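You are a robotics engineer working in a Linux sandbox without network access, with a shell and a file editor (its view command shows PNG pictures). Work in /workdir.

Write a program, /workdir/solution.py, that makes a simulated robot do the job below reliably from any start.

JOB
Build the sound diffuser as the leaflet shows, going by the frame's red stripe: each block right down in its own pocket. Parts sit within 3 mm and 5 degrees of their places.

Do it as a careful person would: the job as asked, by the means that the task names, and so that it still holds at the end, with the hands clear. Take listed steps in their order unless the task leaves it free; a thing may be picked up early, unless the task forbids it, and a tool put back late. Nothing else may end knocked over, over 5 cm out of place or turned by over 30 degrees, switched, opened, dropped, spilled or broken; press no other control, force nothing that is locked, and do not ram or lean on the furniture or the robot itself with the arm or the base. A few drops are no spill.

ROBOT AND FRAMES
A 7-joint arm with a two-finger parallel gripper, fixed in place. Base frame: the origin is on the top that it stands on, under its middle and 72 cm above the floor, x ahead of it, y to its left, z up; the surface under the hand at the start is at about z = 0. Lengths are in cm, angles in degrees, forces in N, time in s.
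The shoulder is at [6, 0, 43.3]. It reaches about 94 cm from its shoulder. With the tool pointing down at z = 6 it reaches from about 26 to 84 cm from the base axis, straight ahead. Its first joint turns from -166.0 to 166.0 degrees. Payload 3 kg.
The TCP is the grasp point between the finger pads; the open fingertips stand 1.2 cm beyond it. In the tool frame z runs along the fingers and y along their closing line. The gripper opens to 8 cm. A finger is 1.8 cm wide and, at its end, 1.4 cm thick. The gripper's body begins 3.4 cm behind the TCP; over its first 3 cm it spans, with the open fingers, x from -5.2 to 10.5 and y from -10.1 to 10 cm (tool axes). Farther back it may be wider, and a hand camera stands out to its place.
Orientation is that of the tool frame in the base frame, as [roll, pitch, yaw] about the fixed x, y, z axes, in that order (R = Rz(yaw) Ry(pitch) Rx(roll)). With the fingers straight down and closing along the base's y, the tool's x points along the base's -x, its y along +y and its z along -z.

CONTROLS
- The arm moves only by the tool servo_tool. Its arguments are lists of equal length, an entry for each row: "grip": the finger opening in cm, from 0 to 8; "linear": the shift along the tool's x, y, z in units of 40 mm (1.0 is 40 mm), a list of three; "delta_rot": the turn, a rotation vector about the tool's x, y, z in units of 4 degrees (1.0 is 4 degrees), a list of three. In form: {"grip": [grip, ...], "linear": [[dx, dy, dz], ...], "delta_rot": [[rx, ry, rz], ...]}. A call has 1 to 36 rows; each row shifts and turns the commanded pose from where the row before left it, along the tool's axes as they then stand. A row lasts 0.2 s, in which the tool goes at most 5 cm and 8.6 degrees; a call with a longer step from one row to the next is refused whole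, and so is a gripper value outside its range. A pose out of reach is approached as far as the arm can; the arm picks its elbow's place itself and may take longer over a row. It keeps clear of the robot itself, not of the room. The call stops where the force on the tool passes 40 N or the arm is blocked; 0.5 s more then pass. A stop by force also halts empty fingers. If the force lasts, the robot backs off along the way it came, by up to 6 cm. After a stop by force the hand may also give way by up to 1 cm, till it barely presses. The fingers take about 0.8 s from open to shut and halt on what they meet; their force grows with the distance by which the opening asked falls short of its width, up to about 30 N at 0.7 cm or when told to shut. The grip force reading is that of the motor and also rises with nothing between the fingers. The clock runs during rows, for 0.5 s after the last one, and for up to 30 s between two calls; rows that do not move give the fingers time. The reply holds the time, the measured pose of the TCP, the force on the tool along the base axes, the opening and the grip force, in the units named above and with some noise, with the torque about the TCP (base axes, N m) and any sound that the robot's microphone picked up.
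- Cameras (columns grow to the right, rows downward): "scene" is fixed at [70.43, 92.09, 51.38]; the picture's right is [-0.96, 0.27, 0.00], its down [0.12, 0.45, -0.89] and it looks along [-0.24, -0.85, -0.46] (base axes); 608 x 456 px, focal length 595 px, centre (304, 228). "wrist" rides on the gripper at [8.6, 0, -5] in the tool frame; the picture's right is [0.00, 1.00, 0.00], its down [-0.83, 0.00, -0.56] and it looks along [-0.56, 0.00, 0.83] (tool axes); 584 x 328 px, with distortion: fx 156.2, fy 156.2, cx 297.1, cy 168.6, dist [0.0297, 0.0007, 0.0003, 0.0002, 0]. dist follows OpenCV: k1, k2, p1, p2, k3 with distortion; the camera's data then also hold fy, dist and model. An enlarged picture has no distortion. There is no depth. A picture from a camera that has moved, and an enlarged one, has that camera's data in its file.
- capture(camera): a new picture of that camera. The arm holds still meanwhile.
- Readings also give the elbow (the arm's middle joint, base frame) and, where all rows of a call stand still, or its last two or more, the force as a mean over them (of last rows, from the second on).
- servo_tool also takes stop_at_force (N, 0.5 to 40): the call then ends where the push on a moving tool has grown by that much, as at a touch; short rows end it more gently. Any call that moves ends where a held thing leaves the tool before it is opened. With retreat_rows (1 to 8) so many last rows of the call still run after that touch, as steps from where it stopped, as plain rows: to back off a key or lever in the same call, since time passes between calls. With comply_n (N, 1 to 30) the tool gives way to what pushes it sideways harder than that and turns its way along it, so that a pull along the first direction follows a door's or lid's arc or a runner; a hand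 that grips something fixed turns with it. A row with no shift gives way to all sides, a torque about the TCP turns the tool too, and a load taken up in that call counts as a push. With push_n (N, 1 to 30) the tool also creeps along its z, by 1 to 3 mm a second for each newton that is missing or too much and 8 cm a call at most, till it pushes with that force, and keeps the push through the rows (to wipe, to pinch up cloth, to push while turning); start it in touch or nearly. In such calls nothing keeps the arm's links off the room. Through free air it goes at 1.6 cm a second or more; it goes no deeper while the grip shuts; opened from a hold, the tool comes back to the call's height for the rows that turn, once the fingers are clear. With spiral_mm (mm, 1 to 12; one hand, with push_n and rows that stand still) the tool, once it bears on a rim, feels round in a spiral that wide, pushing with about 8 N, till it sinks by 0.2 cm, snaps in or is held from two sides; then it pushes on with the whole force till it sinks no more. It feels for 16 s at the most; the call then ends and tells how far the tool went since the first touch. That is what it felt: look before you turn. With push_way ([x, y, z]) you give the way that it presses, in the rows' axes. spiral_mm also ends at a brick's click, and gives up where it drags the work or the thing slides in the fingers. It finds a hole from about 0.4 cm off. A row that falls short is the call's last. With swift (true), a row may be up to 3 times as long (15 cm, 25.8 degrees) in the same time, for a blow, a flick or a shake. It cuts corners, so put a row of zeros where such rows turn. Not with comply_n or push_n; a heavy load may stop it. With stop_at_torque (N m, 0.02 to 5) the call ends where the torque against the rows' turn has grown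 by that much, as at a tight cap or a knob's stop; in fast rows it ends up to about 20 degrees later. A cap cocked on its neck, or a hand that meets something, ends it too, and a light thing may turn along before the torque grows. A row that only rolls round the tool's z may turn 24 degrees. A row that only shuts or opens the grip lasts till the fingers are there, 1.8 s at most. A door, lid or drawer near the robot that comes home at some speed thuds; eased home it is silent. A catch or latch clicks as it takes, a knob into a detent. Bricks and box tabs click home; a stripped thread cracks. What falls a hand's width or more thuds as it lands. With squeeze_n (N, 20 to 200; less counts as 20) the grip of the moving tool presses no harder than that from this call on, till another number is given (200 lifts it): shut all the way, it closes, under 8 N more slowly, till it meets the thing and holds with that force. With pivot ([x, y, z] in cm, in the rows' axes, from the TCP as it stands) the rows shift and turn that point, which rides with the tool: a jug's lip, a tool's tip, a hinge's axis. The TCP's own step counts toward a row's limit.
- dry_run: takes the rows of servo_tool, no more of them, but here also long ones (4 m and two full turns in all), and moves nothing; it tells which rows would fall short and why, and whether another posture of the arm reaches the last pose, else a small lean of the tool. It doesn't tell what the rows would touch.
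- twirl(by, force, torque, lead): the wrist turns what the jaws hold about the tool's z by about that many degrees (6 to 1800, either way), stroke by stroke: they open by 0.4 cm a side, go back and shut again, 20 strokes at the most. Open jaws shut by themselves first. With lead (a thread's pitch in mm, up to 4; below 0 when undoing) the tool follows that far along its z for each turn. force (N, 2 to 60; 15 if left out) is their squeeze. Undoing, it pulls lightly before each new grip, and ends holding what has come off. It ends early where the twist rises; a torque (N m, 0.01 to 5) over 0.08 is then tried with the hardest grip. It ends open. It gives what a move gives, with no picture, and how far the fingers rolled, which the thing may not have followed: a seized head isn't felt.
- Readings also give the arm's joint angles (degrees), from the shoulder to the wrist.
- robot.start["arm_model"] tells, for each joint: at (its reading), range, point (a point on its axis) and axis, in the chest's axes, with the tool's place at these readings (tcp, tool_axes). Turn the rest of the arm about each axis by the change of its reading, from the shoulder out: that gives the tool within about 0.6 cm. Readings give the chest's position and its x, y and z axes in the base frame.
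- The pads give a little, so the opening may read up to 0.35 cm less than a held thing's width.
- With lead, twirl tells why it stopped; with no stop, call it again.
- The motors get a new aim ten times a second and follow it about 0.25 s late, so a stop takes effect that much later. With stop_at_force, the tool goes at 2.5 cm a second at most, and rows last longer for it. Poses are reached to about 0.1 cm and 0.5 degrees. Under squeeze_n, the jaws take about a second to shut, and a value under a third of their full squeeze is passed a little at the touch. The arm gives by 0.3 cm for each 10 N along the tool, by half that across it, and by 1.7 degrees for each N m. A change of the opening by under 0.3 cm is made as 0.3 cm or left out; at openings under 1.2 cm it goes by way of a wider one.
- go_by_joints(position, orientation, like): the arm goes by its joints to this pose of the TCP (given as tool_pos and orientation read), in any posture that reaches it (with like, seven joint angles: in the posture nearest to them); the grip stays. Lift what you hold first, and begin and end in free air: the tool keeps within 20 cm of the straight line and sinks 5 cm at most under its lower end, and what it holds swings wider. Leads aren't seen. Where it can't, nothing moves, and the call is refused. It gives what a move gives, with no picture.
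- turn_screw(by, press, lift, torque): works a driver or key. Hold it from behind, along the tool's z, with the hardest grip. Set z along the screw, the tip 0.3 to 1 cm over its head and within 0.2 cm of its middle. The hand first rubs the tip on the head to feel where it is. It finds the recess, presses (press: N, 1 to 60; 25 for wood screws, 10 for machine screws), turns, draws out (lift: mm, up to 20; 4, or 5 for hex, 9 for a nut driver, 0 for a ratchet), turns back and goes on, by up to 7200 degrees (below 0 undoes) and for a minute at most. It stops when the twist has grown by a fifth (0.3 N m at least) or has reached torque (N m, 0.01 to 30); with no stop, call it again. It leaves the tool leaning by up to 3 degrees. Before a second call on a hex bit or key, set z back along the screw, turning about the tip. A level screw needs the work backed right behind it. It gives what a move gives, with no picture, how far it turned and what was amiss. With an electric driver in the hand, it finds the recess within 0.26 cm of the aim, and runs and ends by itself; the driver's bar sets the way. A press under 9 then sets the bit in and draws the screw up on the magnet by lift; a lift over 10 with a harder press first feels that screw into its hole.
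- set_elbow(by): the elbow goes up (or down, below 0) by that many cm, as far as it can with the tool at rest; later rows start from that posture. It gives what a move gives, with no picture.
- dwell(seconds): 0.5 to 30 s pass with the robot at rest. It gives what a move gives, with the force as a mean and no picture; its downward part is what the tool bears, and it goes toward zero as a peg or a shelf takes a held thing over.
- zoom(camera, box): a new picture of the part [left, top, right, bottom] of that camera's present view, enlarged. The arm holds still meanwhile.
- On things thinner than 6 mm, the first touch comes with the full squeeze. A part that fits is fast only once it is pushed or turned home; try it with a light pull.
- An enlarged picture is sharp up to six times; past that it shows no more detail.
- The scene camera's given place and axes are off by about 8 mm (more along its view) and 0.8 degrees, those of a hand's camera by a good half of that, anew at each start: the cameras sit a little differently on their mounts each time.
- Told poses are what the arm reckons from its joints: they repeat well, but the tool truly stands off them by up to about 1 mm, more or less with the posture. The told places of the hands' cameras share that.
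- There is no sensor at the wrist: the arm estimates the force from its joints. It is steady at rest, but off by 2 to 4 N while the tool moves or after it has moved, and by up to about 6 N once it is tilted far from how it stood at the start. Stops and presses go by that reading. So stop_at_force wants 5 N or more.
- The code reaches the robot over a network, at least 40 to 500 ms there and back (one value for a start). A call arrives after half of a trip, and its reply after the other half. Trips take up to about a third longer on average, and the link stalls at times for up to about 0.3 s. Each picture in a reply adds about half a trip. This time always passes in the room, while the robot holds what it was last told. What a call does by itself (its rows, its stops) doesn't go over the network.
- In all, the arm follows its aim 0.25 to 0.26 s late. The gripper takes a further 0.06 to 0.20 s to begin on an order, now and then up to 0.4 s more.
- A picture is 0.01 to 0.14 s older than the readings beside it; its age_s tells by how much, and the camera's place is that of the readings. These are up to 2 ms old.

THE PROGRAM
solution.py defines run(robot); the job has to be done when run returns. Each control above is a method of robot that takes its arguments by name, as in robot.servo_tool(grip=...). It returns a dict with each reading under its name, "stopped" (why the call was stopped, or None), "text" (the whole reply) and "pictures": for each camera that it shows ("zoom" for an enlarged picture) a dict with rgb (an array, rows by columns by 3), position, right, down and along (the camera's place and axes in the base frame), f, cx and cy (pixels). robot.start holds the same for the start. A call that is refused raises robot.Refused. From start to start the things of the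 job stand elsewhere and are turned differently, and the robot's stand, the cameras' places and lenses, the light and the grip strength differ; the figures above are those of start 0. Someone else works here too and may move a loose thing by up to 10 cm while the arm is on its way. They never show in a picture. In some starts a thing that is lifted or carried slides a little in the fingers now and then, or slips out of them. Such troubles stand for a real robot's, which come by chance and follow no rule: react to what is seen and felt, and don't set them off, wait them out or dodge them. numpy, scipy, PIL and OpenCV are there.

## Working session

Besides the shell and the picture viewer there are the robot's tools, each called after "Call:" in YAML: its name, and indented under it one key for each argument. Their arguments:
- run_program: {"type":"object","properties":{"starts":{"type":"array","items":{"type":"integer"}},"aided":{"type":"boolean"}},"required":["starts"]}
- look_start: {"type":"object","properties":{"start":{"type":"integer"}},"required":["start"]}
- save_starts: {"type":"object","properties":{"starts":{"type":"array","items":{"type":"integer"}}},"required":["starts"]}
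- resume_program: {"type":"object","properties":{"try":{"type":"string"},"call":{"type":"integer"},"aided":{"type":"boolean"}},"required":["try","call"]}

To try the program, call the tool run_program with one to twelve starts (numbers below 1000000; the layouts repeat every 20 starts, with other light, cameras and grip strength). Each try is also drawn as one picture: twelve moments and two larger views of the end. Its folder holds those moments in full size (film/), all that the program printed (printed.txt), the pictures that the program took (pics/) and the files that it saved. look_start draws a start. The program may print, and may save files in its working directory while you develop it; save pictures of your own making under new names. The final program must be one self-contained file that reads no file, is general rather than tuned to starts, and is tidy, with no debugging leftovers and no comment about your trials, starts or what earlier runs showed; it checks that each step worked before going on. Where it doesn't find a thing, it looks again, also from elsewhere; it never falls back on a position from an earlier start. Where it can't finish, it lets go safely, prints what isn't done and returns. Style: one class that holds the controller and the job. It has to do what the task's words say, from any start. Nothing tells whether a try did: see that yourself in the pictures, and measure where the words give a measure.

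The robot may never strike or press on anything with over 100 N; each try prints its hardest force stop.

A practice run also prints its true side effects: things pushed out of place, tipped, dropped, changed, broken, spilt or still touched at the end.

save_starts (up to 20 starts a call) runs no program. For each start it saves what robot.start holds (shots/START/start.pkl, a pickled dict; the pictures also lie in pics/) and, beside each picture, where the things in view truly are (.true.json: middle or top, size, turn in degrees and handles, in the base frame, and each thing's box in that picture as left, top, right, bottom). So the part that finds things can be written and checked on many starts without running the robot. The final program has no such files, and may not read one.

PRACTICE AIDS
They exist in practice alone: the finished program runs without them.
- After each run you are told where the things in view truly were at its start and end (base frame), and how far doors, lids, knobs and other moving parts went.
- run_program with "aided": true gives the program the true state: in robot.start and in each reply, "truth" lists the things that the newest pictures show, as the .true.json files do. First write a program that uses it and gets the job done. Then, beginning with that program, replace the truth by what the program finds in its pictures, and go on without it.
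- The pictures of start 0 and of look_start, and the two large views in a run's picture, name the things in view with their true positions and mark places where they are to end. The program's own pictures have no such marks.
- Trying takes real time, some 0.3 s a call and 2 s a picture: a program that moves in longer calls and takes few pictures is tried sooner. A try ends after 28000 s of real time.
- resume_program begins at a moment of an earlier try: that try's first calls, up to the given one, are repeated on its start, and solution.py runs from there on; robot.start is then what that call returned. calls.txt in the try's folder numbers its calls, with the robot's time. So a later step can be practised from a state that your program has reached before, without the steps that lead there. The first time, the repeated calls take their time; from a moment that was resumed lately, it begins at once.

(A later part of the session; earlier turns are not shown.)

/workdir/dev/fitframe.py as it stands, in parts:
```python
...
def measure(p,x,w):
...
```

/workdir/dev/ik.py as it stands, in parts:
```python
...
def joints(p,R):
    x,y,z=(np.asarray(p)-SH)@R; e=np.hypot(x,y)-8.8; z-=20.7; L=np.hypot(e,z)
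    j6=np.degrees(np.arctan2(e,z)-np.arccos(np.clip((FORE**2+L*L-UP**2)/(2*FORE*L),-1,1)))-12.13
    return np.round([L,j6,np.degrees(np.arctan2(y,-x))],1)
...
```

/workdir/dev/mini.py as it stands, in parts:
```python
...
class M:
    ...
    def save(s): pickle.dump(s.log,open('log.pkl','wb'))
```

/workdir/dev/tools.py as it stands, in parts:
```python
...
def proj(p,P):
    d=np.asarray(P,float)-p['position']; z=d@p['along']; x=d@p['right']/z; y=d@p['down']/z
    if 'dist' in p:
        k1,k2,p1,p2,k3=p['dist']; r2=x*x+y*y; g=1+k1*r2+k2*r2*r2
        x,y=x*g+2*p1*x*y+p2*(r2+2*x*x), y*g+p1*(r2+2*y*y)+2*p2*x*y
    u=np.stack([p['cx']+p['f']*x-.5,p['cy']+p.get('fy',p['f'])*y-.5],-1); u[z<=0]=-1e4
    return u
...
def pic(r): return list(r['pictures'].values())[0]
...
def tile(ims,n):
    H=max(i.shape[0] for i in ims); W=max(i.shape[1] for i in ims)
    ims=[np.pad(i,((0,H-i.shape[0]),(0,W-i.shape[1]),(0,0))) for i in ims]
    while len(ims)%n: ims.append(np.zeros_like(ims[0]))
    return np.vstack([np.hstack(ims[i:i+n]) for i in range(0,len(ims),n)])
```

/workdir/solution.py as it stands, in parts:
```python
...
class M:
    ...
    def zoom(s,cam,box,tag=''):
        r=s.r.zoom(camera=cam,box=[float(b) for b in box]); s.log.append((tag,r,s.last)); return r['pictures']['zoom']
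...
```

View /workdir/dev/z.png

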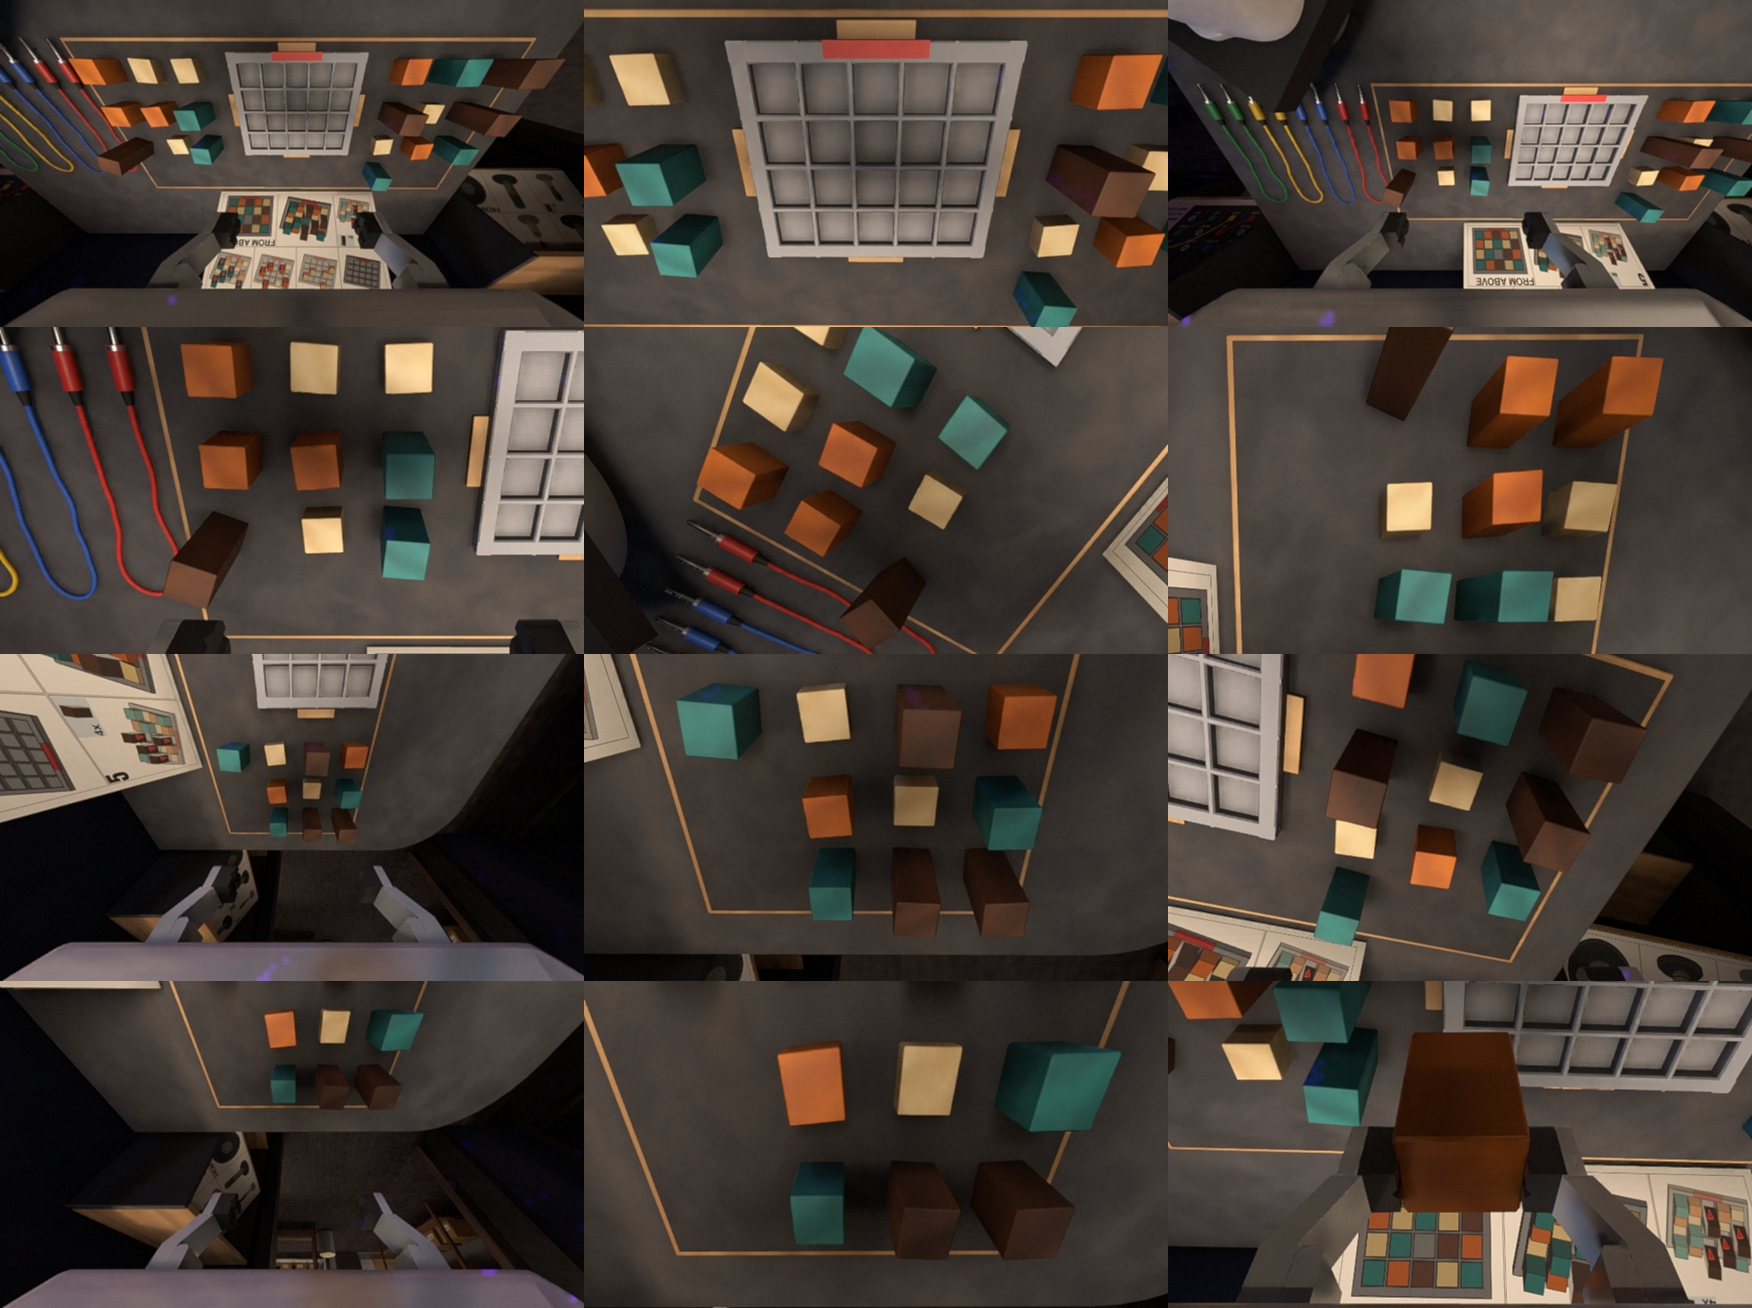

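```bash
cd /workdir/dev; python3 -c "
from tools import *
from mini import Rdown
L=pickle.load(open('../runs/003_start2/log.pkl','rb'))
for t,r,l in L[1::3]:
    p=pic(r)
    if t[0]=='g': continue
    R=Rot.from_euler('xyz',l['orientation'],degrees=True).as_matrix(); print(t,np.round(R.T@(p['position']-l['tool_pos']),2),np.round(R.T@p['along'],4))
B=[([-2.3,-10.2,-5.4],[2.3,10.2,-3.4]),([-3.2,-10.4,-12.6],[3.2,10.4,-5.4]),([7,-1.6,-7.6],[10.6,1.6,-3.9]),([-5.2,-1.8,-9.3],[-2.9,1.8,-5.2]),([-.9,4,-.8],[.9,5.4,1.2]),([-.9,-5.4,-.8],[.9,-4,1.2]),([-1.05,4,-3.4],[1.05,6.7,-.8]),([-1.05,-6.7,-3.4],[1.05,-4,-.8])]
ims=[]
for t,r,l in L:
    if t in('g90','g180'):
        p=pic(r); R=Rot.from_euler('xyz',l['orientation'],degrees=True).as_matrix(); im=cv2.resize((255*(p['rgb']/255)**.6).astype(np.uint8),None,fx=2,fy=2,interpolation=cv2.INTER_CUBIC)
        for lo,hi in B:
            C=np.array([[x,y,z] for x in (lo[0],hi[0]) for y in (lo[1],hi[1]) for z in (lo[2],hi[2])]); u=(proj(p,C@R.T+l['tool_pos'])+[14,-20])*2
            for i in range(8):
                for k in (1,2,4):
                    if not i&k: cv2.line(im,tuple(map(int,u[i])),tuple(map(int,u[i|k])),(0,255,0),1)
        ims.append(im[150:820,200:1100])
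save(tile(ims,2))
"
```

```text
w225 [ 8.55  0.05 -5.08] [-0.5636 -0.0012  0.826 ]
f180 [ 8.55  0.07 -5.06] [-5.647e-01  8.000e-04  8.253e-01]
w90 [ 8.72  0.02 -5.1 ] [-0.5624  0.0022  0.8269]
f45 [ 8.76 -0.11 -5.05] [-0.5639  0.0028  0.8258]
```

View /workdir/dev/z.png

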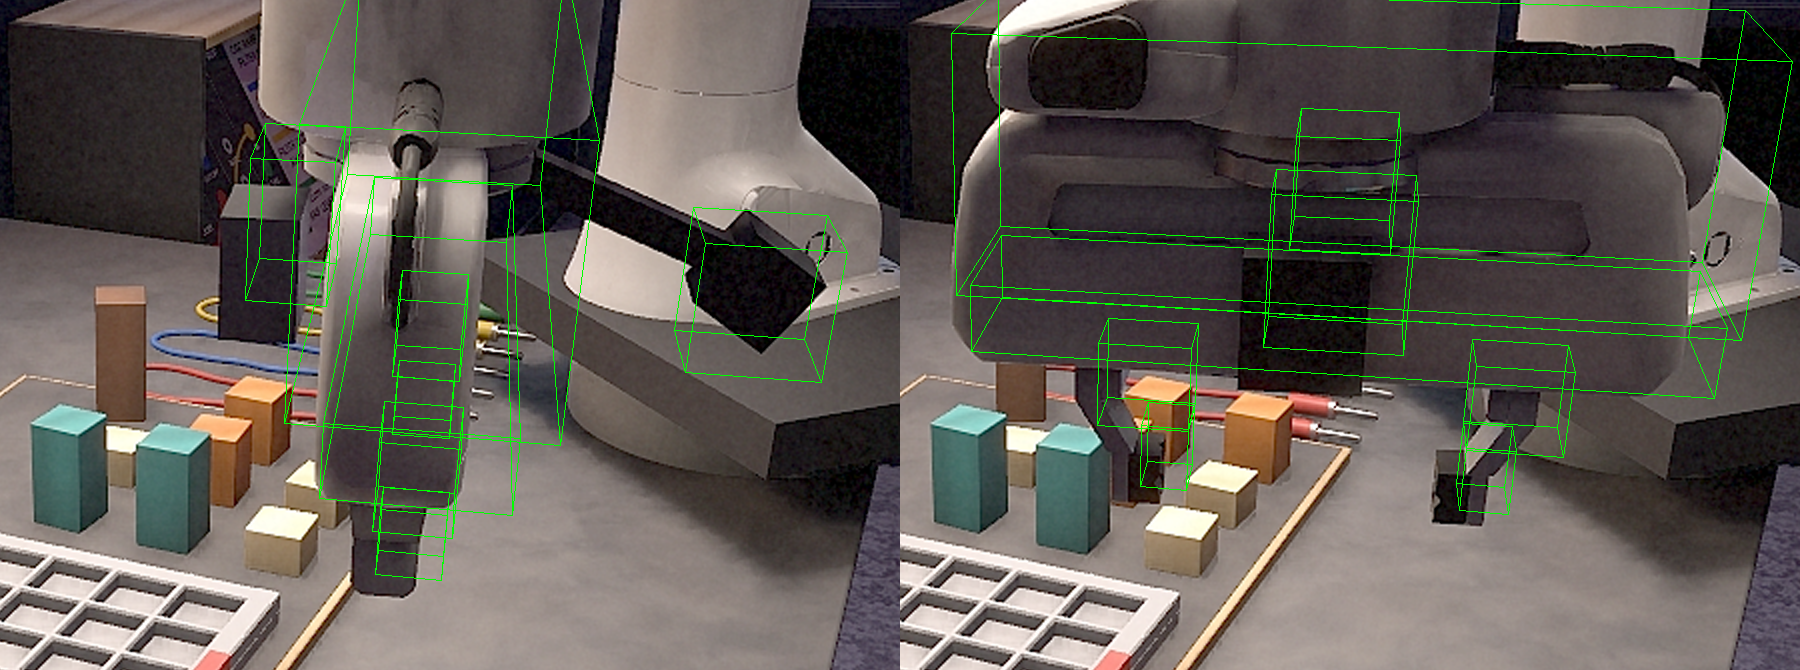

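```bash
cd /workdir/dev; python3 -c "
from tools import *
for f in ('004_start2','005_start9'):
  L=pickle.load(open(f'../runs/{f}/log.pkl','rb'))
  for t,r,l in L[:1]+L[1::3]:
    p=r['pictures'].get('wrist') or pic(r)
    if p['position'][1]>70: continue
    R=Rot.from_euler('xyz',l['orientation'],degrees=True).as_matrix(); print(t,np.round(R.T@(p['position']-l['tool_pos']),2),np.round(R.T@p['along'],4),np.round(R.T@p['right'],4))
"; df -h /workdir | tail -1
```

```text
start [ 8.57  0.09 -5.08] [-0.5642 -0.      0.8257] [-4.e-04  1.e+00 -3.e-04]
w0 [ 8.58  0.08 -5.07] [-5.645e-01 -3.000e-04  8.255e-01] [-1.1e-03  1.0e+00 -3.0e-04]
f1 [ 8.52  0.02 -5.1 ] [-0.5639 -0.0012  0.8259] [-6.e-04  1.e+00  1.e-03]
w3 [ 8.53 -0.09 -5.11] [-0.562  -0.0013  0.8272] [-2.0e-04  1.0e+00  1.4e-03]
f4 [ 8.61  0.08 -5.09] [-0.5637  0.0022  0.826 ] [ 5.0e-04  1.0e+00 -2.4e-03]
w6 [ 8.62  0.07 -5.1 ] [-5.639e-01  6.000e-04  8.259e-01] [-9.0e-04  1.0e+00 -1.3e-03]
f7 [ 8.72  0.04 -5.06] [-0.5624  0.0013  0.8269] [-2.0e-04  1.0e+00 -1.7e-03]
c1 [ 8.61  0.09 -5.1 ] [-5.628e-01  1.000e-04  8.266e-01] [-9.e-04  1.e+00 -7.e-04]
wb [ 8.64  0.1  -5.05] [-5.639e-01  3.000e-04  8.258e-01] [-0.001   1.     -0.0011]
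b2 [ 8.66  0.1  -5.09] [-0.5631  0.0013  0.8264] [-1.0e-04  1.0e+00 -1.7e-03]
wp [ 8.64  0.08 -5.1 ] [-0.5635  0.0011  0.8261] [ 3.0e-04  1.0e+00 -1.1e-03]
p3 [ 8.67  0.08 -5.1 ] [-0.5633 -0.      0.8264] [-9.e-04  1.e+00 -6.e-04]
start [ 8.64 -0.08 -5.06] [-0.5625 -0.0025  0.8267] [-0.0021  1.      0.0015]
w0 [ 8.59 -0.09 -5.02] [-0.5636 -0.0013  0.8261] [-1.9e-03  1.0e+00  4.0e-04]
z1 [ 8.57 -0.08 -5.06] [-5.628e-01 -8.000e-04  8.266e-01] [-1.1e-03  1.0e+00  1.0e-04]
w3 [ 8.72 -0.   -4.99] [-0.562  -0.0016  0.8272] [-2.3e-03  1.0e+00  2.0e-04]
z4 [ 8.72 -0.05 -5.07] [-0.5614 -0.0019  0.8275] [-0.001   1.      0.0017]
w6 [ 8.66 -0.02 -5.06] [-0.5624 -0.0018  0.8269] [-0.0018  1.      0.001 ]
/dev/vda        252G  1.5G   80G   2% /
```

```bash
cd /workdir/dev; cat > p0_head.py <<'EOF'
"""Builds the sound diffuser from its leaflet.

Lengths are in cm and angles in degrees. A pose is a 4 x 4 matrix in the base frame, and a box is
a pose with its half sizes. Most helpers take whole stacks of poses.
"""
from itertools import product
from types import SimpleNamespace

import cv2
import numpy as np
from numpy.linalg import inv, norm
from scipy.spatial.transform import Rotation

# The blocks, in the order of the leaflet's steps.
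HEIGHTS = {"cream": 2.6, "orange": 4.6, "teal": 6.6, "brown": 8.6}
KINDS = list(HEIGHTS)
SIDE = 3.4

# The frame. Its origin is the middle of the pockets' floor, and the stripe lies on its -y side.
ROWS, COLUMNS, PITCH = 4, 5, 4.0
FRAME_HALF = np.array([11.19, 9.19])
POCKET_HALF, WALL_TOP, FRAME_TOP = 1.755, 0.85, 1.0
STRIPE = ((-4.0, -9.2), (4.0, -8.0))
TRAY_DEPTH, TABLE_DEPTH = 0.9, 1.6
POCKETS = {(row, column): np.array([(column - 2) * PITCH, (1.5 - row) * PITCH, 0.0])
           for row, column in product(range(ROWS), range(COLUMNS))}

# The arm: its links, and the span from the shoulder to the wrist within which it moves freely.
SHOULDER = np.array([6.0, 0.0, 43.3])
UPPER_ARM, FOREARM, WRIST_BACK, WRIST_ASIDE = 32.66, 39.28, 20.7, 8.8
SPAN_MIN, SPAN_MAX = 22.6, 71.45
STAND = ((-30, -16, 0), (15.3, 23, 10.3))

# The hand in the tool frame, as (low, high) corners. A finger is given from its pad outward.
FINGER = (((-0.92, 0, -0.8), (0.92, 1.4, 1.2)), ((-1.05, 0, -3.4), (1.05, 2.7, -0.8)))
HAND = (((-2.2, -10.2, -5.6), (2.2, 10.2, -3.4)), ((-3.2, -10.4, -12.6), (3.2, 10.4, -5.6)),
        ((7.0, -1.6, -7.6), (10.5, 1.6, -4.0)), ((3.0, -1.0, -10.0), (7.0, 1.0, -6.2)),
        ((-5.2, -1.8, -8.6), (-2.9, 1.8, -4.2)), ((-4.5, -7.5, -16.0), (7.5, 5.0, -10.5)))
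WRIST = (((-4.5, -5.5, -28.0), (13.0, 5.5, -16.3)), ((5.0, 5.5, -24.5), (12.6, 12.5, -16.9)))
CAMERA_AT, CAMERA_LEAN = (8.6, 0.0, -5.05), 34.27


class Unfinished(Exception):
    """The job cannot be taken any further."""


def pose(position=(0, 0, 0), rotation=np.eye(3)):
    position, rotation = np.asarray(position, float), np.asarray(rotation, float)
    result = np.zeros(np.broadcast_shapes(position.shape[:-1], rotation.shape[:-2]) + (4, 4))
    result[..., :3, :3], result[..., :3, 3], result[..., 3, 3] = rotation, position, 1
    return result


def turn(vector):
    """The rotation matrix of a rotation vector."""
    vector = np.asarray(vector, float)
    matrix = Rotation.from_rotvec(vector.reshape(-1, 3), degrees=True).as_matrix()
    return matrix.reshape(vector.shape + (3,))


def turn_about(axis, angle):
    return turn(np.multiply.outer(angle, np.eye(3)[axis]))


def turn_between(a, b):
    """The rotation vector that takes pose a to pose b, in the axes of a."""
    relative = a[..., :3, :3].swapaxes(-1, -2) @ b[..., :3, :3]
    vector = Rotation.from_matrix(relative.reshape(-1, 3, 3)).as_rotvec(degrees=True)
    return vector.reshape(relative.shape[:-1])


def place(frames, points):
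    """Points (n x 3) of the given frames, in the frames' parent."""
    return points @ frames[..., :3, :3].swapaxes(-1, -2) + frames[..., None, :3, 3]


def raised(poses, height):
    return pose(np.multiply.outer(height, [0, 0, 1.0])) @ poses


def unit(vectors):
    return vectors / np.maximum(norm(vectors, axis=-1, keepdims=True), 1e-9)


def boxes(corners):
    """Poses and half sizes of boxes that are given by their low and high corners."""
    corners = np.asarray(corners, float)
    return pose(corners.mean(-2)), (corners[..., 1, :] - corners[..., 0, :]) / 2


def box_corners(half):
    return np.array(list(product((-1, 1), repeat=3))) * half


def box_gaps(poses_a, halves_a, poses_b, halves_b):
    """How far boxes a and b lie apart along their best separating axis (below 0: they overlap)."""
    to_a = poses_a[:, :3, :3].swapaxes(1, 2)
    rotation = to_a @ poses_b[:, :3, :3]
    shift = np.einsum("nij,nj->ni", to_a, poses_b[:, :3, 3] - poses_a[:, :3, 3])
    spread = abs(rotation)
    faces_a = abs(shift) - halves_a - np.einsum("nij,nj->ni", spread, halves_b)
    faces_b = (abs(np.einsum("ni,nij->nj", shift, rotation)) - halves_b
               - np.einsum("ni,nij->nj", halves_a, spread))
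    one, two = [1, 2, 0], [2, 0, 1]
    edges = (abs(shift[:, two, None] * rotation[:, one] - shift[:, one, None] * rotation[:, two])
             - halves_a[:, one, None] * spread[:, two] - halves_a[:, two, None] * spread[:, one]
             - halves_b[:, None, one] * spread[:, :, two] - halves_b[:, None, two] * spread[:, :, one])
    length = np.sqrt(np.maximum(1 - rotation ** 2, 1e-9))
    edges = np.where(length > 0.05, edges / length, -np.inf)
    return np.max([faces_a.max(1), faces_b.max(1), edges.max((1, 2))], axis=0)


def hand_pose(position, heading, lean=0.0):
    """The fingers point down and lean toward the camera's side, which faces the heading."""
    return pose(position, turn_about(2, heading) @ np.diag([1.0, -1, -1]) @ turn_about(1, lean))


def lean_of(poses):
    """The angle between a pose's z axis and the vertical."""
    return np.degrees(np.arccos(np.minimum(abs(poses[..., 2, 2]), 1)))


def posture(tools):
    """The span from the shoulder to the wrist, and the angles of the last two joints."""
    x, y, z = np.einsum("...i,...ij->j...", tools[..., :3, 3] - SHOULDER, tools[..., :3, :3])
    aside, ahead = np.hypot(x, y) - WRIST_ASIDE, z - WRIST_BACK
    span = np.hypot(aside, ahead)
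    cosine = (FOREARM ** 2 + span ** 2 - UPPER_ARM ** 2) / (2 * FOREARM * span)
    bend = np.degrees(np.arctan2(aside, ahead) - np.arccos(np.clip(cosine, -1, 1))) - 12.1
    roll = (np.degrees(np.arctan2(y, -x)) + 225) % 360 - 225
    return span, bend, roll


def reachable(tools):
    span, bend, roll = posture(tools)
    return ((span > SPAN_MIN - 0.2) & (span < SPAN_MAX) & (bend > -24) & (bend < 150)
            & (roll > -192) & (roll < 102))


def kept_off_shoulder(tools):
    """The poses, pushed outward as far as it takes for the elbow not to fold up."""
    tools = tools.copy()
    for _ in range(12):
        lack = np.maximum(SPAN_MIN - posture(tools)[0], 0)
        tools[..., :2, 3] += 1.3 * lack[..., None] * unit(tools[..., :2, 3] - SHOULDER[:2])
    return tools


def line(start, goal, step=3.0):
    """Poses from start to goal. The hand rolls the way round that its last joint allows."""
    headings, swings = [], []
    for tool in (start, goal):
        quaternion = Rotation.from_matrix(np.diag([1.0, -1, -1]) @ tool[:3, :3]).as_quat()
        heading = -2 * np.degrees(np.arctan2(quaternion[2], quaternion[3]))
        bearing = np.degrees(np.arctan2(tool[1, 3], tool[0, 3] - SHOULDER[0]))
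        nearest = bearing + 180 - posture(tool)[2]
        headings.append(nearest + (heading - nearest + 180) % 360 - 180)
        swings.append(turn_between(hand_pose((0, 0, 0), heading), tool))
    shift, roll, swing = goal[:3, 3] - start[:3, 3], headings[1] - headings[0], swings[1] - swings[0]
    count = int(max(norm(shift) / step, (abs(roll) + norm(swing)) / 7.5)) + 1
    share = np.arange(1, count + 1) / count
    upright = hand_pose(start[:3, 3] + np.outer(share, shift), headings[0] + share * roll)
    return upright @ pose(rotation=turn(swings[0] + np.outer(share, swing)))


def sample(image, pixels, outside=0):
    """The image's values at the given (column, row) places."""
    flat = np.clip(pixels.reshape(-1, 2), -1e4, 1e4).astype(np.float32)
    padded = np.concatenate([flat, np.zeros((-len(flat) % 512 + 512, 2), np.float32)])
    values = cv2.remap(image, padded.reshape(-1, 512, 2), None, cv2.INTER_LINEAR,
                       borderMode=cv2.BORDER_CONSTANT, borderValue=[outside] * 4)
    return values.reshape(len(padded), -1)[:len(flat)].reshape(pixels.shape[:-1] + image.shape[2:])


def flat_grid(xs, ys, z=0.0):
    x, y = np.meshgrid(xs, ys)
    return np.stack([x, y, np.full_like(x, z, float)], -1)


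def frame_edges():
    """Points on the frame's edges, the way to their darker side, and the wall they belong to."""
    edges = []
    for out, centre in product(np.array([[1, 0, 0], [-1, 0, 0], [0, 1, 0], [0, -1, 0]]), POCKETS.values()):
        for along in (-0.9, 0.0, 0.9):
            foot = centre + POCKET_HALF * out + along * out[[1, 0, 2]]
            edges += [(foot + (0, 0, WALL_TOP), -out, -out), (foot, out, -out)]
    for axis, sign, share in product((0, 1), (-1, 1), np.linspace(-0.9, 0.9, 30)):
        if abs(share) > 0.42:
            point = np.append(FRAME_HALF * np.roll([sign, share], axis), WALL_TOP + 0.06)
            edges.append((point, sign * np.eye(3)[axis], np.zeros(3)))
    return [np.array(part, float) for part in zip(*edges)]


MOUNT = pose(CAMERA_AT, turn_about(1, -CAMERA_LEAN) @ turn_about(2, 90))
FRAME_EDGES = frame_edges()


class DiffuserBuilder:
    """The controller and the job."""

    def __init__(self, robot):
        self.robot = robot
        self.reading = robot.start
        self.opening = 8.0
        self.mount_error = np.eye(4)
        self.white = np.ones(3)
        self.frame = None
        self.leaflet = None
        self.plan = {}
        self.blocks = []
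        self.held = None

EOF
cat > p1_motion.py <<'EOF'
    # ------------------------------------------------------------------ moving

    @property
    def tool(self):
        rotation = Rotation.from_euler("xyz", self.reading["orientation"], degrees=True)
        return pose(self.reading["tool_pos"], rotation.as_matrix())

    def follow(self, poses, **options):
        """Moves the tool through the poses. Tells why it was stopped, if it was."""
        poses = np.concatenate([self.tool[None], poses])
        shifts = (inv(poses[:-1]) @ poses[1:])[:, :3, 3] / 4
        turns = turn_between(poses[:-1], poses[1:]) / 4
        for first in range(0, len(shifts), 36):
            rows = slice(first, first + 36)
            self.reading = self.robot.servo_tool(
                grip=[self.opening] * len(shifts[rows]), linear=shifts[rows].tolist(),
                delta_rot=turns[rows].tolist(), **options)
            if self.reading["stopped"]:
                return self.reading["stopped"]
        return None

    def set_fingers(self, opening):
        self.opening = float(opening)
        self.follow(self.tool[None])

    def feel_to(self, goal, force=7):
        """Goes gently to the goal. Tells whether a touch ended the move."""
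        return bool(self.follow(line(self.tool, goal, step=0.5), stop_at_force=force))

    def fixtures(self):
        """The boxes of all that stays where it is."""
        parts = [boxes(STAND)]
        if self.frame is not None:
            for grow, top in ((0.0, FRAME_TOP), (1.5, 0.3)):
                x, y = FRAME_HALF + grow
                box, half = boxes(((-x, -y, -3), (x, y, top)))
                parts.append((self.frame @ box, half))
        if self.leaflet is not None:
            parts.append(self.leaflet)
        return parts

    @staticmethod
    def finger_boxes(opening):
        right = np.array(FINGER) + (0, opening / 2, 0)
        left = right * (1, -1, 1)
        left[..., 1] = left[:, ::-1, 1]
        return boxes(np.concatenate([right, left]))

    def hand_boxes(self, tools, opening):
        """The boxes of the fingers, the hand and the wrist for each of the tool poses."""
        fingers, hand, wrist = self.finger_boxes(opening), boxes(HAND), boxes(WRIST)
        rolled = tools @ pose(rotation=turn_about(2, -posture(tools)[2]))
        poses = [tools[:, None] @ fingers[0], tools[:, None] @ hand[0], rolled[:, None] @ wrist[0]]
        return np.concatenate(poses, 1), np.concatenate([fingers[1], hand[1], wrist[1]])

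    @staticmethod
    def gaps(parts, things, limit=4.0):
        """The room between each set of moving boxes and each of the things, up to the limit."""
        poses, halves = parts
        result = np.full(poses.shape[:2] + (len(things),), limit)
        extent = np.einsum("npij,pj->npi", abs(poses[..., :3, :3]), halves)
        for index, (box, half) in enumerate(things):
            apart = abs(poses[..., :3, 3] - box[:3, 3]) - extent - abs(box[:3, :3]) @ half
            near = np.nonzero(apart.max(-1) < limit)
            count = len(near[0])
            if count:
                exact = box_gaps(poses[near], halves[near[1]], np.broadcast_to(box, (count, 4, 4)),
                                 np.broadcast_to(half, (count, 3)))
                result[near + (index,)] = np.minimum(exact, limit)
        return result.min(1)

    def standing_boxes(self, but=None):
        return [(block.pose, block.half) for block in self.blocks if block not in (but, self.held)]

    def room(self, tools):
        """The room that the hand and what it holds have at each of the tool poses."""
        poses, halves = self.hand_boxes(tools, max(self.opening, self.reading["width"]))
        if self.held:
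            poses = np.concatenate([poses, (tools @ self.held.in_hand)[:, None]], 1)
            halves = np.vstack([halves, self.held.half])
        return self.gaps((poses, halves), self.fixtures() + self.standing_boxes()).min(1)

    def route(self, goal):
        """The lowest free way to the goal: up, across (by a detour if need be) and down."""
        start = self.tool
        ends = np.array([start, goal])
        low = ends[:, 2, 3].max()
        least = min(self.room(ends).min(), 0.3) - 0.15
        for inward, top in product((0, 8, 16), np.arange(low, max(low, 34) + 1, 1.5)):
            up = kept_off_shoulder(line(start, raised(start, top - start[2, 3]), step=2.0))
            down = kept_off_shoulder(line(goal, raised(goal, top - goal[2, 3]), step=2.0))[::-1]
            across = line(up[-1], down[0])
            if inward:
                middle = across[len(across) // 2].copy()
                middle[:3, 3] -= inward * unit(self.leaflet[0][:3, 3] * (1, 1, 0) - self.frame[:3, 3] * (1, 1, 0)) if self.leaflet else 0
                across = np.concatenate([line(up[-1], middle), line(middle, down[0])])
            across = kept_off_shoulder(across)
            if (self.room(across).min() >= 1.8 and self.room(np.concatenate([up, down])).min() >= least
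                    and posture(across)[0].max() < SPAN_MAX + 0.2):
                return np.concatenate([up, up[-1:], across, across[-1:], down[1:], [goal] * 3])
        return None

    def travel(self, goal):
        """Goes to the goal through free air. Tells whether it got there."""
        for _ in range(2):
            way = self.route(goal)
            if way is None or self.follow(way):
                return False
            if norm(self.tool[:3, 3] - goal[:3, 3]) < 0.5 and norm(turn_between(self.tool, goal)) < 1.5:
                return True
        return False

    # ------------------------------------------------------------------ pictures

    def make_view(self, picture, on_hand=True):
        axes = np.column_stack([picture["right"], picture["down"], picture["along"]])
        told = pose(picture["position"], Rotation.from_matrix(axes).as_matrix())
        rgb = np.asarray(picture["rgb"], np.float32)
        return SimpleNamespace(
            rgb=rgb, log=cv2.GaussianBlur(np.log(rgb + 12), (0, 0), 0.7), told=told, f=picture["f"],
            centre=np.array([picture["cx"], picture["cy"]]) - 0.5, size=np.array(rgb.shape[1::-1]),
            tool=told @ inv(MOUNT) if on_hand else None, opening=self.reading["width"], colours=None)

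    def camera(self, view):
        return view.told if view.tool is None else view.told @ self.mount_error

    def project(self, view, points):
        camera = self.camera(view)
        local = (points - camera[:3, 3]) @ camera[:3, :3]
        pixels = view.centre + view.f * local[..., :2] / np.maximum(local[..., 2:], 1e-3)
        return np.where(local[..., 2:] > 0.5, pixels, -1e4)

    def rays(self, view, pixels):
        local = np.column_stack([(pixels - view.centre) / view.f, np.ones(len(pixels))])
        return unit(local @ self.camera(view)[:3, :3].T)

    def look(self, points=None):
        """A picture from the hand's camera, enlarged round the points if there are any."""
        lens = self.robot.start["pictures"]["wrist"]
        size = np.array(lens["rgb"].shape[1::-1])
        low, high = np.zeros(2), size
        if points is not None:
            local = place(inv(self.tool @ MOUNT @ self.mount_error), points)
            slope = local[:, :2] / np.maximum(local[:, 2:], 1.0)
            slope *= 1 + lens["dist"][0] * (slope ** 2).sum(1, keepdims=True)
            pixels = (lens["cx"], lens["cy"]) + lens["f"] * slope
            low = np.clip(pixels.min(0), 0, size - 60)
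            high = np.clip(pixels.max(0), low + 60, size)
        reply = self.robot.zoom(camera="wrist", box=[int(edge) for edge in (*low, *high)])
        return self.make_view(reply["pictures"]["zoom"])

    def in_sight(self, view, points, things=(), margin=0.1):
        """Which of the points lie in the picture and behind neither the hand nor the things."""
        pixels = self.project(view, points)
        seen = ((pixels > 2) & (pixels < view.size - 3)).all(-1)
        things = list(things)
        if view.tool is not None:
            for poses, halves in (self.finger_boxes(view.opening), boxes(HAND[:1])):
                things += zip(view.tool @ poses, halves)
        eye = self.camera(view)[:3, 3]
        for box, half in things:
            origin, way = (eye - box[:3, 3]) @ box[:3, :3], (points - eye) @ box[:3, :3]
            way = np.where(abs(way) < 1e-9, 1e-9, way)
            first, second = (-half - margin - origin) / way, (half + margin - origin) / way
            enter, leave = np.minimum(first, second).max(-1), np.maximum(first, second).min(-1)
            seen &= ~((enter < leave) & (enter < 1) & (leave > 0))
        return seen

    def viewpoint(self, spot, height, earlier=(), headings=np.arange(0, 360, 30.0), leans=(-20.0, 0.0, 20.0)):
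        """A tool pose that shows the spot well, from another side than the earlier ones."""
        ring = [(r * np.cos(a), r * np.sin(a), 1) for r in (0.25, 0.5, 0.75) for a in np.arange(12) * np.pi / 6]
        offset, heading, lean = (np.array(part) for part in zip(*product(ring, headings, leans)))
        tools = hand_pose(spot + height * offset, heading, lean) @ pose(-np.array(CAMERA_AT))
        sight = np.einsum("ni,nij->nj", -offset, (tools @ MOUNT)[:, :3, :3])
        across, down = sight[:, 0] / sight[:, 2], sight[:, 1] / sight[:, 2]
        span, bend, _ = posture(tools)
        good = (reachable(tools) & (span < SPAN_MAX - 1.5) & (bend > 5) & (sight[:, 2] > 0)
                & (abs(across) < 0.65) & (down > -0.5) & (down < 0))
        tools, offset, lean, down = tools[good], offset[good], lean[good], down[good]
        cost = (abs(posture(tools)[2] - posture(self.tool)[2]) / 200 + abs(lean) / 100 + abs(down + 0.25)
                + norm(tools[:, :3, 3] - self.tool[:3, 3], axis=1) / 150
                + 2 * np.maximum(norm(offset[:, :2], axis=1) - 0.5, 0))
        for eye in earlier:
            cost += 5 * np.maximum(0.65 - norm(unit(offset) - unit(eye - spot), axis=1), 0)
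        for index in np.argsort(cost)[:60]:
            if self.room(tools[index][None])[0] > 3.5 and self.route(tools[index]) is not None:
                return tools[index]
        return None

    # ------------------------------------------------------------------ fitting models to edges

    def cross_edges(self, view, points, tangents, outward, reach):
        """Lines of pixels across the edges: their middles, normals, steps and pixels."""
        middle = self.project(view, points)
        along = unit(self.project(view, points + 0.01 * tangents) - middle)
        normal = along[:, ::-1] * (1, -1)
        normal *= np.where(((self.project(view, points + 0.01 * outward) - middle) * normal).sum(1) < 0, -1, 1)[:, None]
        distance = np.median(norm(points - self.camera(view)[:3, 3], axis=1))
        steps = np.arange(-1, 1.001, 1 / np.ceil(2 * max(reach * view.f / distance, 2.0) + 3))
        steps *= (len(steps) - 1) / 4
        pixels = (middle[:, None, None] + normal[:, None, None] * steps[:, None, None]
                  + along[:, None, None] * np.array([[-1.5], [0], [1.5]]))
        return middle, normal, steps, pixels

    @staticmethod
    def strongest(strength, steps):
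        """The place and height of each row's highest peak; no height where it lies at an end."""
        rows, index = np.arange(len(strength)), strength[:, 1:-1].argmax(1) + 1
        before, peak, after = (strength[rows, index + shift] for shift in (-1, 0, 1))
        offset = steps[index] + 0.25 * (before - after) / np.minimum(before - 2 * peak + after, -1e-9)
        return offset, np.where((peak >= before) & (peak >= after), peak, 0)

    def align(self, guess, measure, views, leeway, reaches, calibrate=False):
        """Fits a pose to the edges that measure(view, pose, reach) finds.

        The leeway is how far the guess may be off along and about its own axes. With calibrate,
        the seat of the hand's camera is fitted too. Gives the pose, the share of the edges that
        it explains, and how uncertain it still is.
        """
        scale = np.array([1, 1, 1, *[np.radians(1)] * 3] * 2)
        prior = 1 / (np.array([*leeway, *([0.5] * 6 if calibrate else [1e-5] * 6)]) * scale) ** 2
        fitted, total, agreement, normal_matrix = guess, np.zeros(12), 0.0, np.diag(prior)
        for reach in reaches:
            found = [measure(view, fitted, reach) for view in views]
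            for _ in range(3):
                rows, misses, weights = [], [], []
                for view, (points, pixels, normals, weight) in zip(views, found):
                    to_camera = inv(self.camera(view)) @ fitted
                    local = place(to_camera, points)
                    slope = local[:, :2] / local[:, 2:]
                    pull = np.column_stack([normals, -(normals * slope).sum(1)])
                    own = pull @ to_camera[:3, :3]
                    rows.append(np.hstack([own, np.cross(points, own), -pull, -np.cross(local, pull)]))
                    misses.append(((slope - (pixels - view.centre) / view.f) * normals).sum(1) * local[:, 2])
                    weights.append(weight)
                rows, misses, weights = np.vstack(rows), np.concatenate(misses), np.concatenate(weights)
                agreement = ((weights > 0) & (abs(misses) < 0.1)).sum() / max(len(misses), 8)
                weights = weights / (1 + (3 * misses / reach) ** 2) ** 2 / (0.05 + reach / 4) ** 2
                normal_matrix = (rows.T * weights) @ rows + np.diag(prior)
                step = -np.linalg.solve(normal_matrix, (rows.T * weights) @ misses + prior * total)
                total += step
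                fitted = fitted @ pose(step[:3], turn(np.degrees(step[3:6])))
                if calibrate:
                    self.mount_error = self.mount_error @ pose(step[6:9], turn(np.degrees(step[9:])))
        return fitted, agreement, (np.sqrt(np.diag(inv(normal_matrix))) / scale)[:6]

EOF
cat > p2_frame.py <<'EOF'
    # ------------------------------------------------------------------ the frame

    def measure_frame(self, view, frame, reach):
        """Finds the frame's outline and the top and foot of those walls that face the camera."""
        points, darker, facing = FRAME_EDGES
        eye = place(inv(frame), self.camera(view)[None, :3, 3])[0] - points
        wall_width = WALL_TOP * view.f * (eye * facing).sum(1) / (eye ** 2).sum(1)
        keep = ~facing.any(1) | (wall_width > 2.5)
        keep &= (points[:, 2] > 0) | (-(eye * darker).sum(1) < 2.8 * eye[:, 2])
        things = self.standing_boxes()
        if self.held:
            things.append((view.tool @ self.held.in_hand, self.held.half))
        keep &= self.in_sight(view, place(frame, points), things, margin=0.12)
        if not keep.any():
            return np.zeros((0, 3)), np.zeros((0, 2)), np.zeros((0, 2)), np.zeros(0)
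        points, darker = points[keep], darker[keep] @ frame[:3, :3].T
        middle, normal, steps, pixels = self.cross_edges(
            view, place(frame, points), np.cross(darker, frame[:3, 2]), darker, reach)
        profile = np.exp(sample(view.log, pixels, np.nan).mean((2, 3)))
        fall = np.nan_to_num((profile[:, :-2] - profile[:, 2:]) / profile.mean(1, keepdims=True))
        offset, strength = self.strongest(fall, steps[1:-1])
        return points, middle + normal * offset[:, None], normal, (strength > 0.04) * 1.0

    def spot_frame(self, view):
        """The frame's rough pose: a pale rectangle with a red stripe, in the view laid flat."""
        cell, level = 0.5, 2.5
        ground = flat_grid(np.arange(0, 105, cell), np.arange(-85, 85, cell), level)
        rgb = cv2.GaussianBlur(sample(view.rgb, self.project(view, ground)), (0, 0), 1.0)
        red, green, blue = np.moveaxis(rgb, -1, 0)
        paleness = np.sqrt(rgb.min(-1) / 255)
        redness = np.clip((red - 1.5 * green - 2 * abs(green - blue)) / (red + 20), 0, 0.4)
        best = (-1.0, None)
        patch = flat_grid(*[np.arange(-17, 17.1, cell)] * 2)
        for heading in np.arange(0, 360, 4.0):
            local = (patch @ turn_about(2, heading))[..., :2]
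            inside = (abs(local) < FRAME_HALF).all(-1)
            border = (abs(local) < FRAME_HALF + 2.5).all(-1) & ~inside
            stripe = ((local > STRIPE[0]) & (local < STRIPE[1])).all(-1)
            rim = inside & ~(abs(local) < FRAME_HALF - 2.5).all(-1) & ~stripe
            outline = (rim / rim.sum() - border / border.sum()).astype(np.float32)
            score = (cv2.filter2D(paleness, -1, outline)
                     + cv2.filter2D(redness, -1, (stripe / stripe.sum() - inside / inside.sum()).astype(np.float32)))
            at = np.unravel_index(score.argmax(), score.shape)
            if score[at] > best[0]:
                best = (score[at], pose(ground[at] - (0, 0, FRAME_TOP), turn_about(2, heading)))
        return best[1]

    def frame_outline(self, margin):
        return place(self.frame, box_corners((*(FRAME_HALF + margin), 1.0)))

    def find_frame(self):
        """Finds the frame with the hand's camera, first where the fixed camera suggests it."""
        scene = self.make_view(self.robot.start["pictures"]["scene"], on_hand=False)
        spots = [self.spot_frame(scene)[:3, 3]]
        spots += [(50 * np.cos(a), 50 * np.sin(a), 0) for a in np.radians([0, 35, -35, 70, -70])]
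        for spot in spots:
            above = self.viewpoint(np.array(spot), 36, leans=(0.0,))
            if above is None or not self.travel(above):
                continue
            self.frame = self.spot_frame(self.look())
            view = self.look(self.frame_outline(3))
            self.frame, agreement, _ = self.align(self.frame, self.measure_frame, [view],
                                                  (1, 1, 2, 1e-3, 1e-3, 4), (1.2, 1.0, 0.7, 0.4, 0.3))
            print("frame", self.frame[:3, 3].round(2), round(agreement, 2))
            if agreement > 0.55:
                return view
            self.frame = None
        raise Unfinished("the frame was not found")

    def calibrate(self, views):
        """Looks at the frame from all round, which fixes both it and the seat of the camera."""
        middle = self.frame[:3, 3]
        bearing = np.degrees(np.arctan2(middle[1], middle[0] - SHOULDER[0]))
        for roll, lean, height in ((115, -22, 17), (115, 22, 25), (200, 25, 21), (200, -18, 25), (285, 0, 19)):
            tool = self.viewpoint(middle, height, headings=(bearing + roll,), leans=(float(lean),))
            if tool is not None and self.travel(tool):
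                views.append(self.look(self.frame_outline(1.5)))
        self.frame, agreement, _ = self.align(self.frame, self.measure_frame, views, (1, 1, 2, 1e-3, 1e-3, 3),
                                              (1.2, 0.9, 0.6, 0.4, 0.25, 0.15, 0.15), calibrate=True)
        print("calibrated", self.frame[:3, 3].round(3), np.degrees(np.arctan2(self.frame[1, 0], self.frame[0, 0])).round(2), round(agreement, 2), len(views), self.mount_error[:3, 3].round(2), turn_between(np.eye(4), self.mount_error).round(2))
        if len(views) < 4 or agreement < 0.6:
            raise Unfinished("the frame could not be measured")
        rim = place(self.frame, flat_grid(np.linspace(-10, 10, 30), (8.4, 8.7), FRAME_TOP).reshape(-1, 3))
        colours = np.vstack([sample(view.rgb, self.project(view, rim))[self.in_sight(view, rim)] for view in views])
        self.white = np.median(colours, axis=0)
        print("white", self.white)

EOF
cat > rec.py <<'EOF'


class _Recorder:
    def __init__(self, robot):
        self._r, self.start, self.Refused, self.log = robot, robot.start, robot.Refused, []

    def __getattr__(self, name):
        def call(**kw):
            try:
                r = getattr(self._r, name)(**kw)
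            except self._r.Refused as e:
                self.log.append((name, kw, str(e)))
                raise
            s = dict(r)
            s["pictures"] = {c: dict(p, rgb=cv2.imencode(".png", np.ascontiguousarray(p["rgb"]))[1]) for c, p in r.get("pictures", {}).items()}
            self.log.append((name, kw, s))
            if r.get("stopped") and "changed by as much" not in r["stopped"] or "sound" in r.get("text", ""):
                print("  !!", len(self.log), name, r.get("stopped"), [l for l in r["text"].splitlines() if "sound" in l], r.get("tool_pos"), r.get("joint angles"))
            return r
        return call


_run = run


def run(robot):
    import pickle
    rec = _Recorder(robot)
    try:
        _run(rec)
    finally:
        pickle.dump((robot.start, rec.log), open("log.pkl", "wb"))
        print("calls", len(rec.log))
EOF
cat > t_collect.py <<'EOF'

def run(robot):
    j = DiffuserBuilder(robot)
    v = j.find_frame()
    F = j.frame
    head = np.degrees(np.arctan2(-F[1, 1], -F[0, 1]))
    for side, lean in ((9, -25), (-9, -25)):
        eye = place(F, np.array([[side, -2, 30.0]]))[0]
        print(j.travel(hand_pose(eye, head, lean) @ pose(-np.array(CAMERA_AT))))
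        j.look(); j.look(place(F, box_corners((22, 8, 13)) + (0, 28, 11)))
    j.leaflet = (F @ pose((0, 34, 11), turn_about(0, 55)) @ pose((0, 0, -4)), np.array([22, 17, 5.0]))
    j.calibrate([v])
    for s in ((27, 3, 3), (0, -23, 0), (-27, 3, 3)):
        spot = place(j.frame, np.array([s], float))[0]
        eyes = []
        for _ in range(3 if s[0] else 2):
            t = j.viewpoint(spot, 26, eyes)
            ok = t is not None and j.travel(t)
            print(s, ok, j.reading["tool_pos"], j.reading["orientation"], j.reading["joint angles"])
            if ok:
                eyes.append(j.camera(j.look(spot + box_corners((14, 14, 3))))[:3, 3])
EOF
cat p0_head.py p1_motion.py p2_frame.py t_collect.py rec.py > ../solution.py
cat > test_spot.py <<'EOF'
import sys,pickle,time; sys.path.insert(0,'..')
from solution import *
for s in range(20):
    st=pickle.load(open(f'../shots/{s}/start.pkl','rb')); j=DiffuserBuilder(SimpleNamespace(start=st)); t=time.time()
    F=j.spot_frame(j.make_view(st['pictures']['scene'],False)); v=j.viewpoint(F[:3,3],36,leans=(0.,))
    print(s,F[:3,3],np.degrees(np.arctan2(F[1,0],F[0,0])).round(),v[:3,3].round(),len(j.route(v)),round(time.time()-t,1))
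print(MOUNT.round(3))
EOF
python3 test_spot.py
```

```text
0 [53.  17.5  1.5] -136.0 [53.  2. 32.] 9 1.0
1 [52.5 15.   1.5] -136.0 [46. 24. 32.] 10 0.9
2 [55.  17.   1.5] -136.0 [48.  8. 32.] 7 0.9Traceback (most recent call last):
  File "/workdir/dev/test_spot.py", line 6, in <module>
    print(s,F[:3,3],np.degrees(np.arctan2(F[1,0],F[0,0])).round(),v[:3,3].round(),len(j.route(v)),round(time.time()-t,1))
                                                                  ~^^^^^^
TypeError: 'NoneType' object is not subscriptable
```

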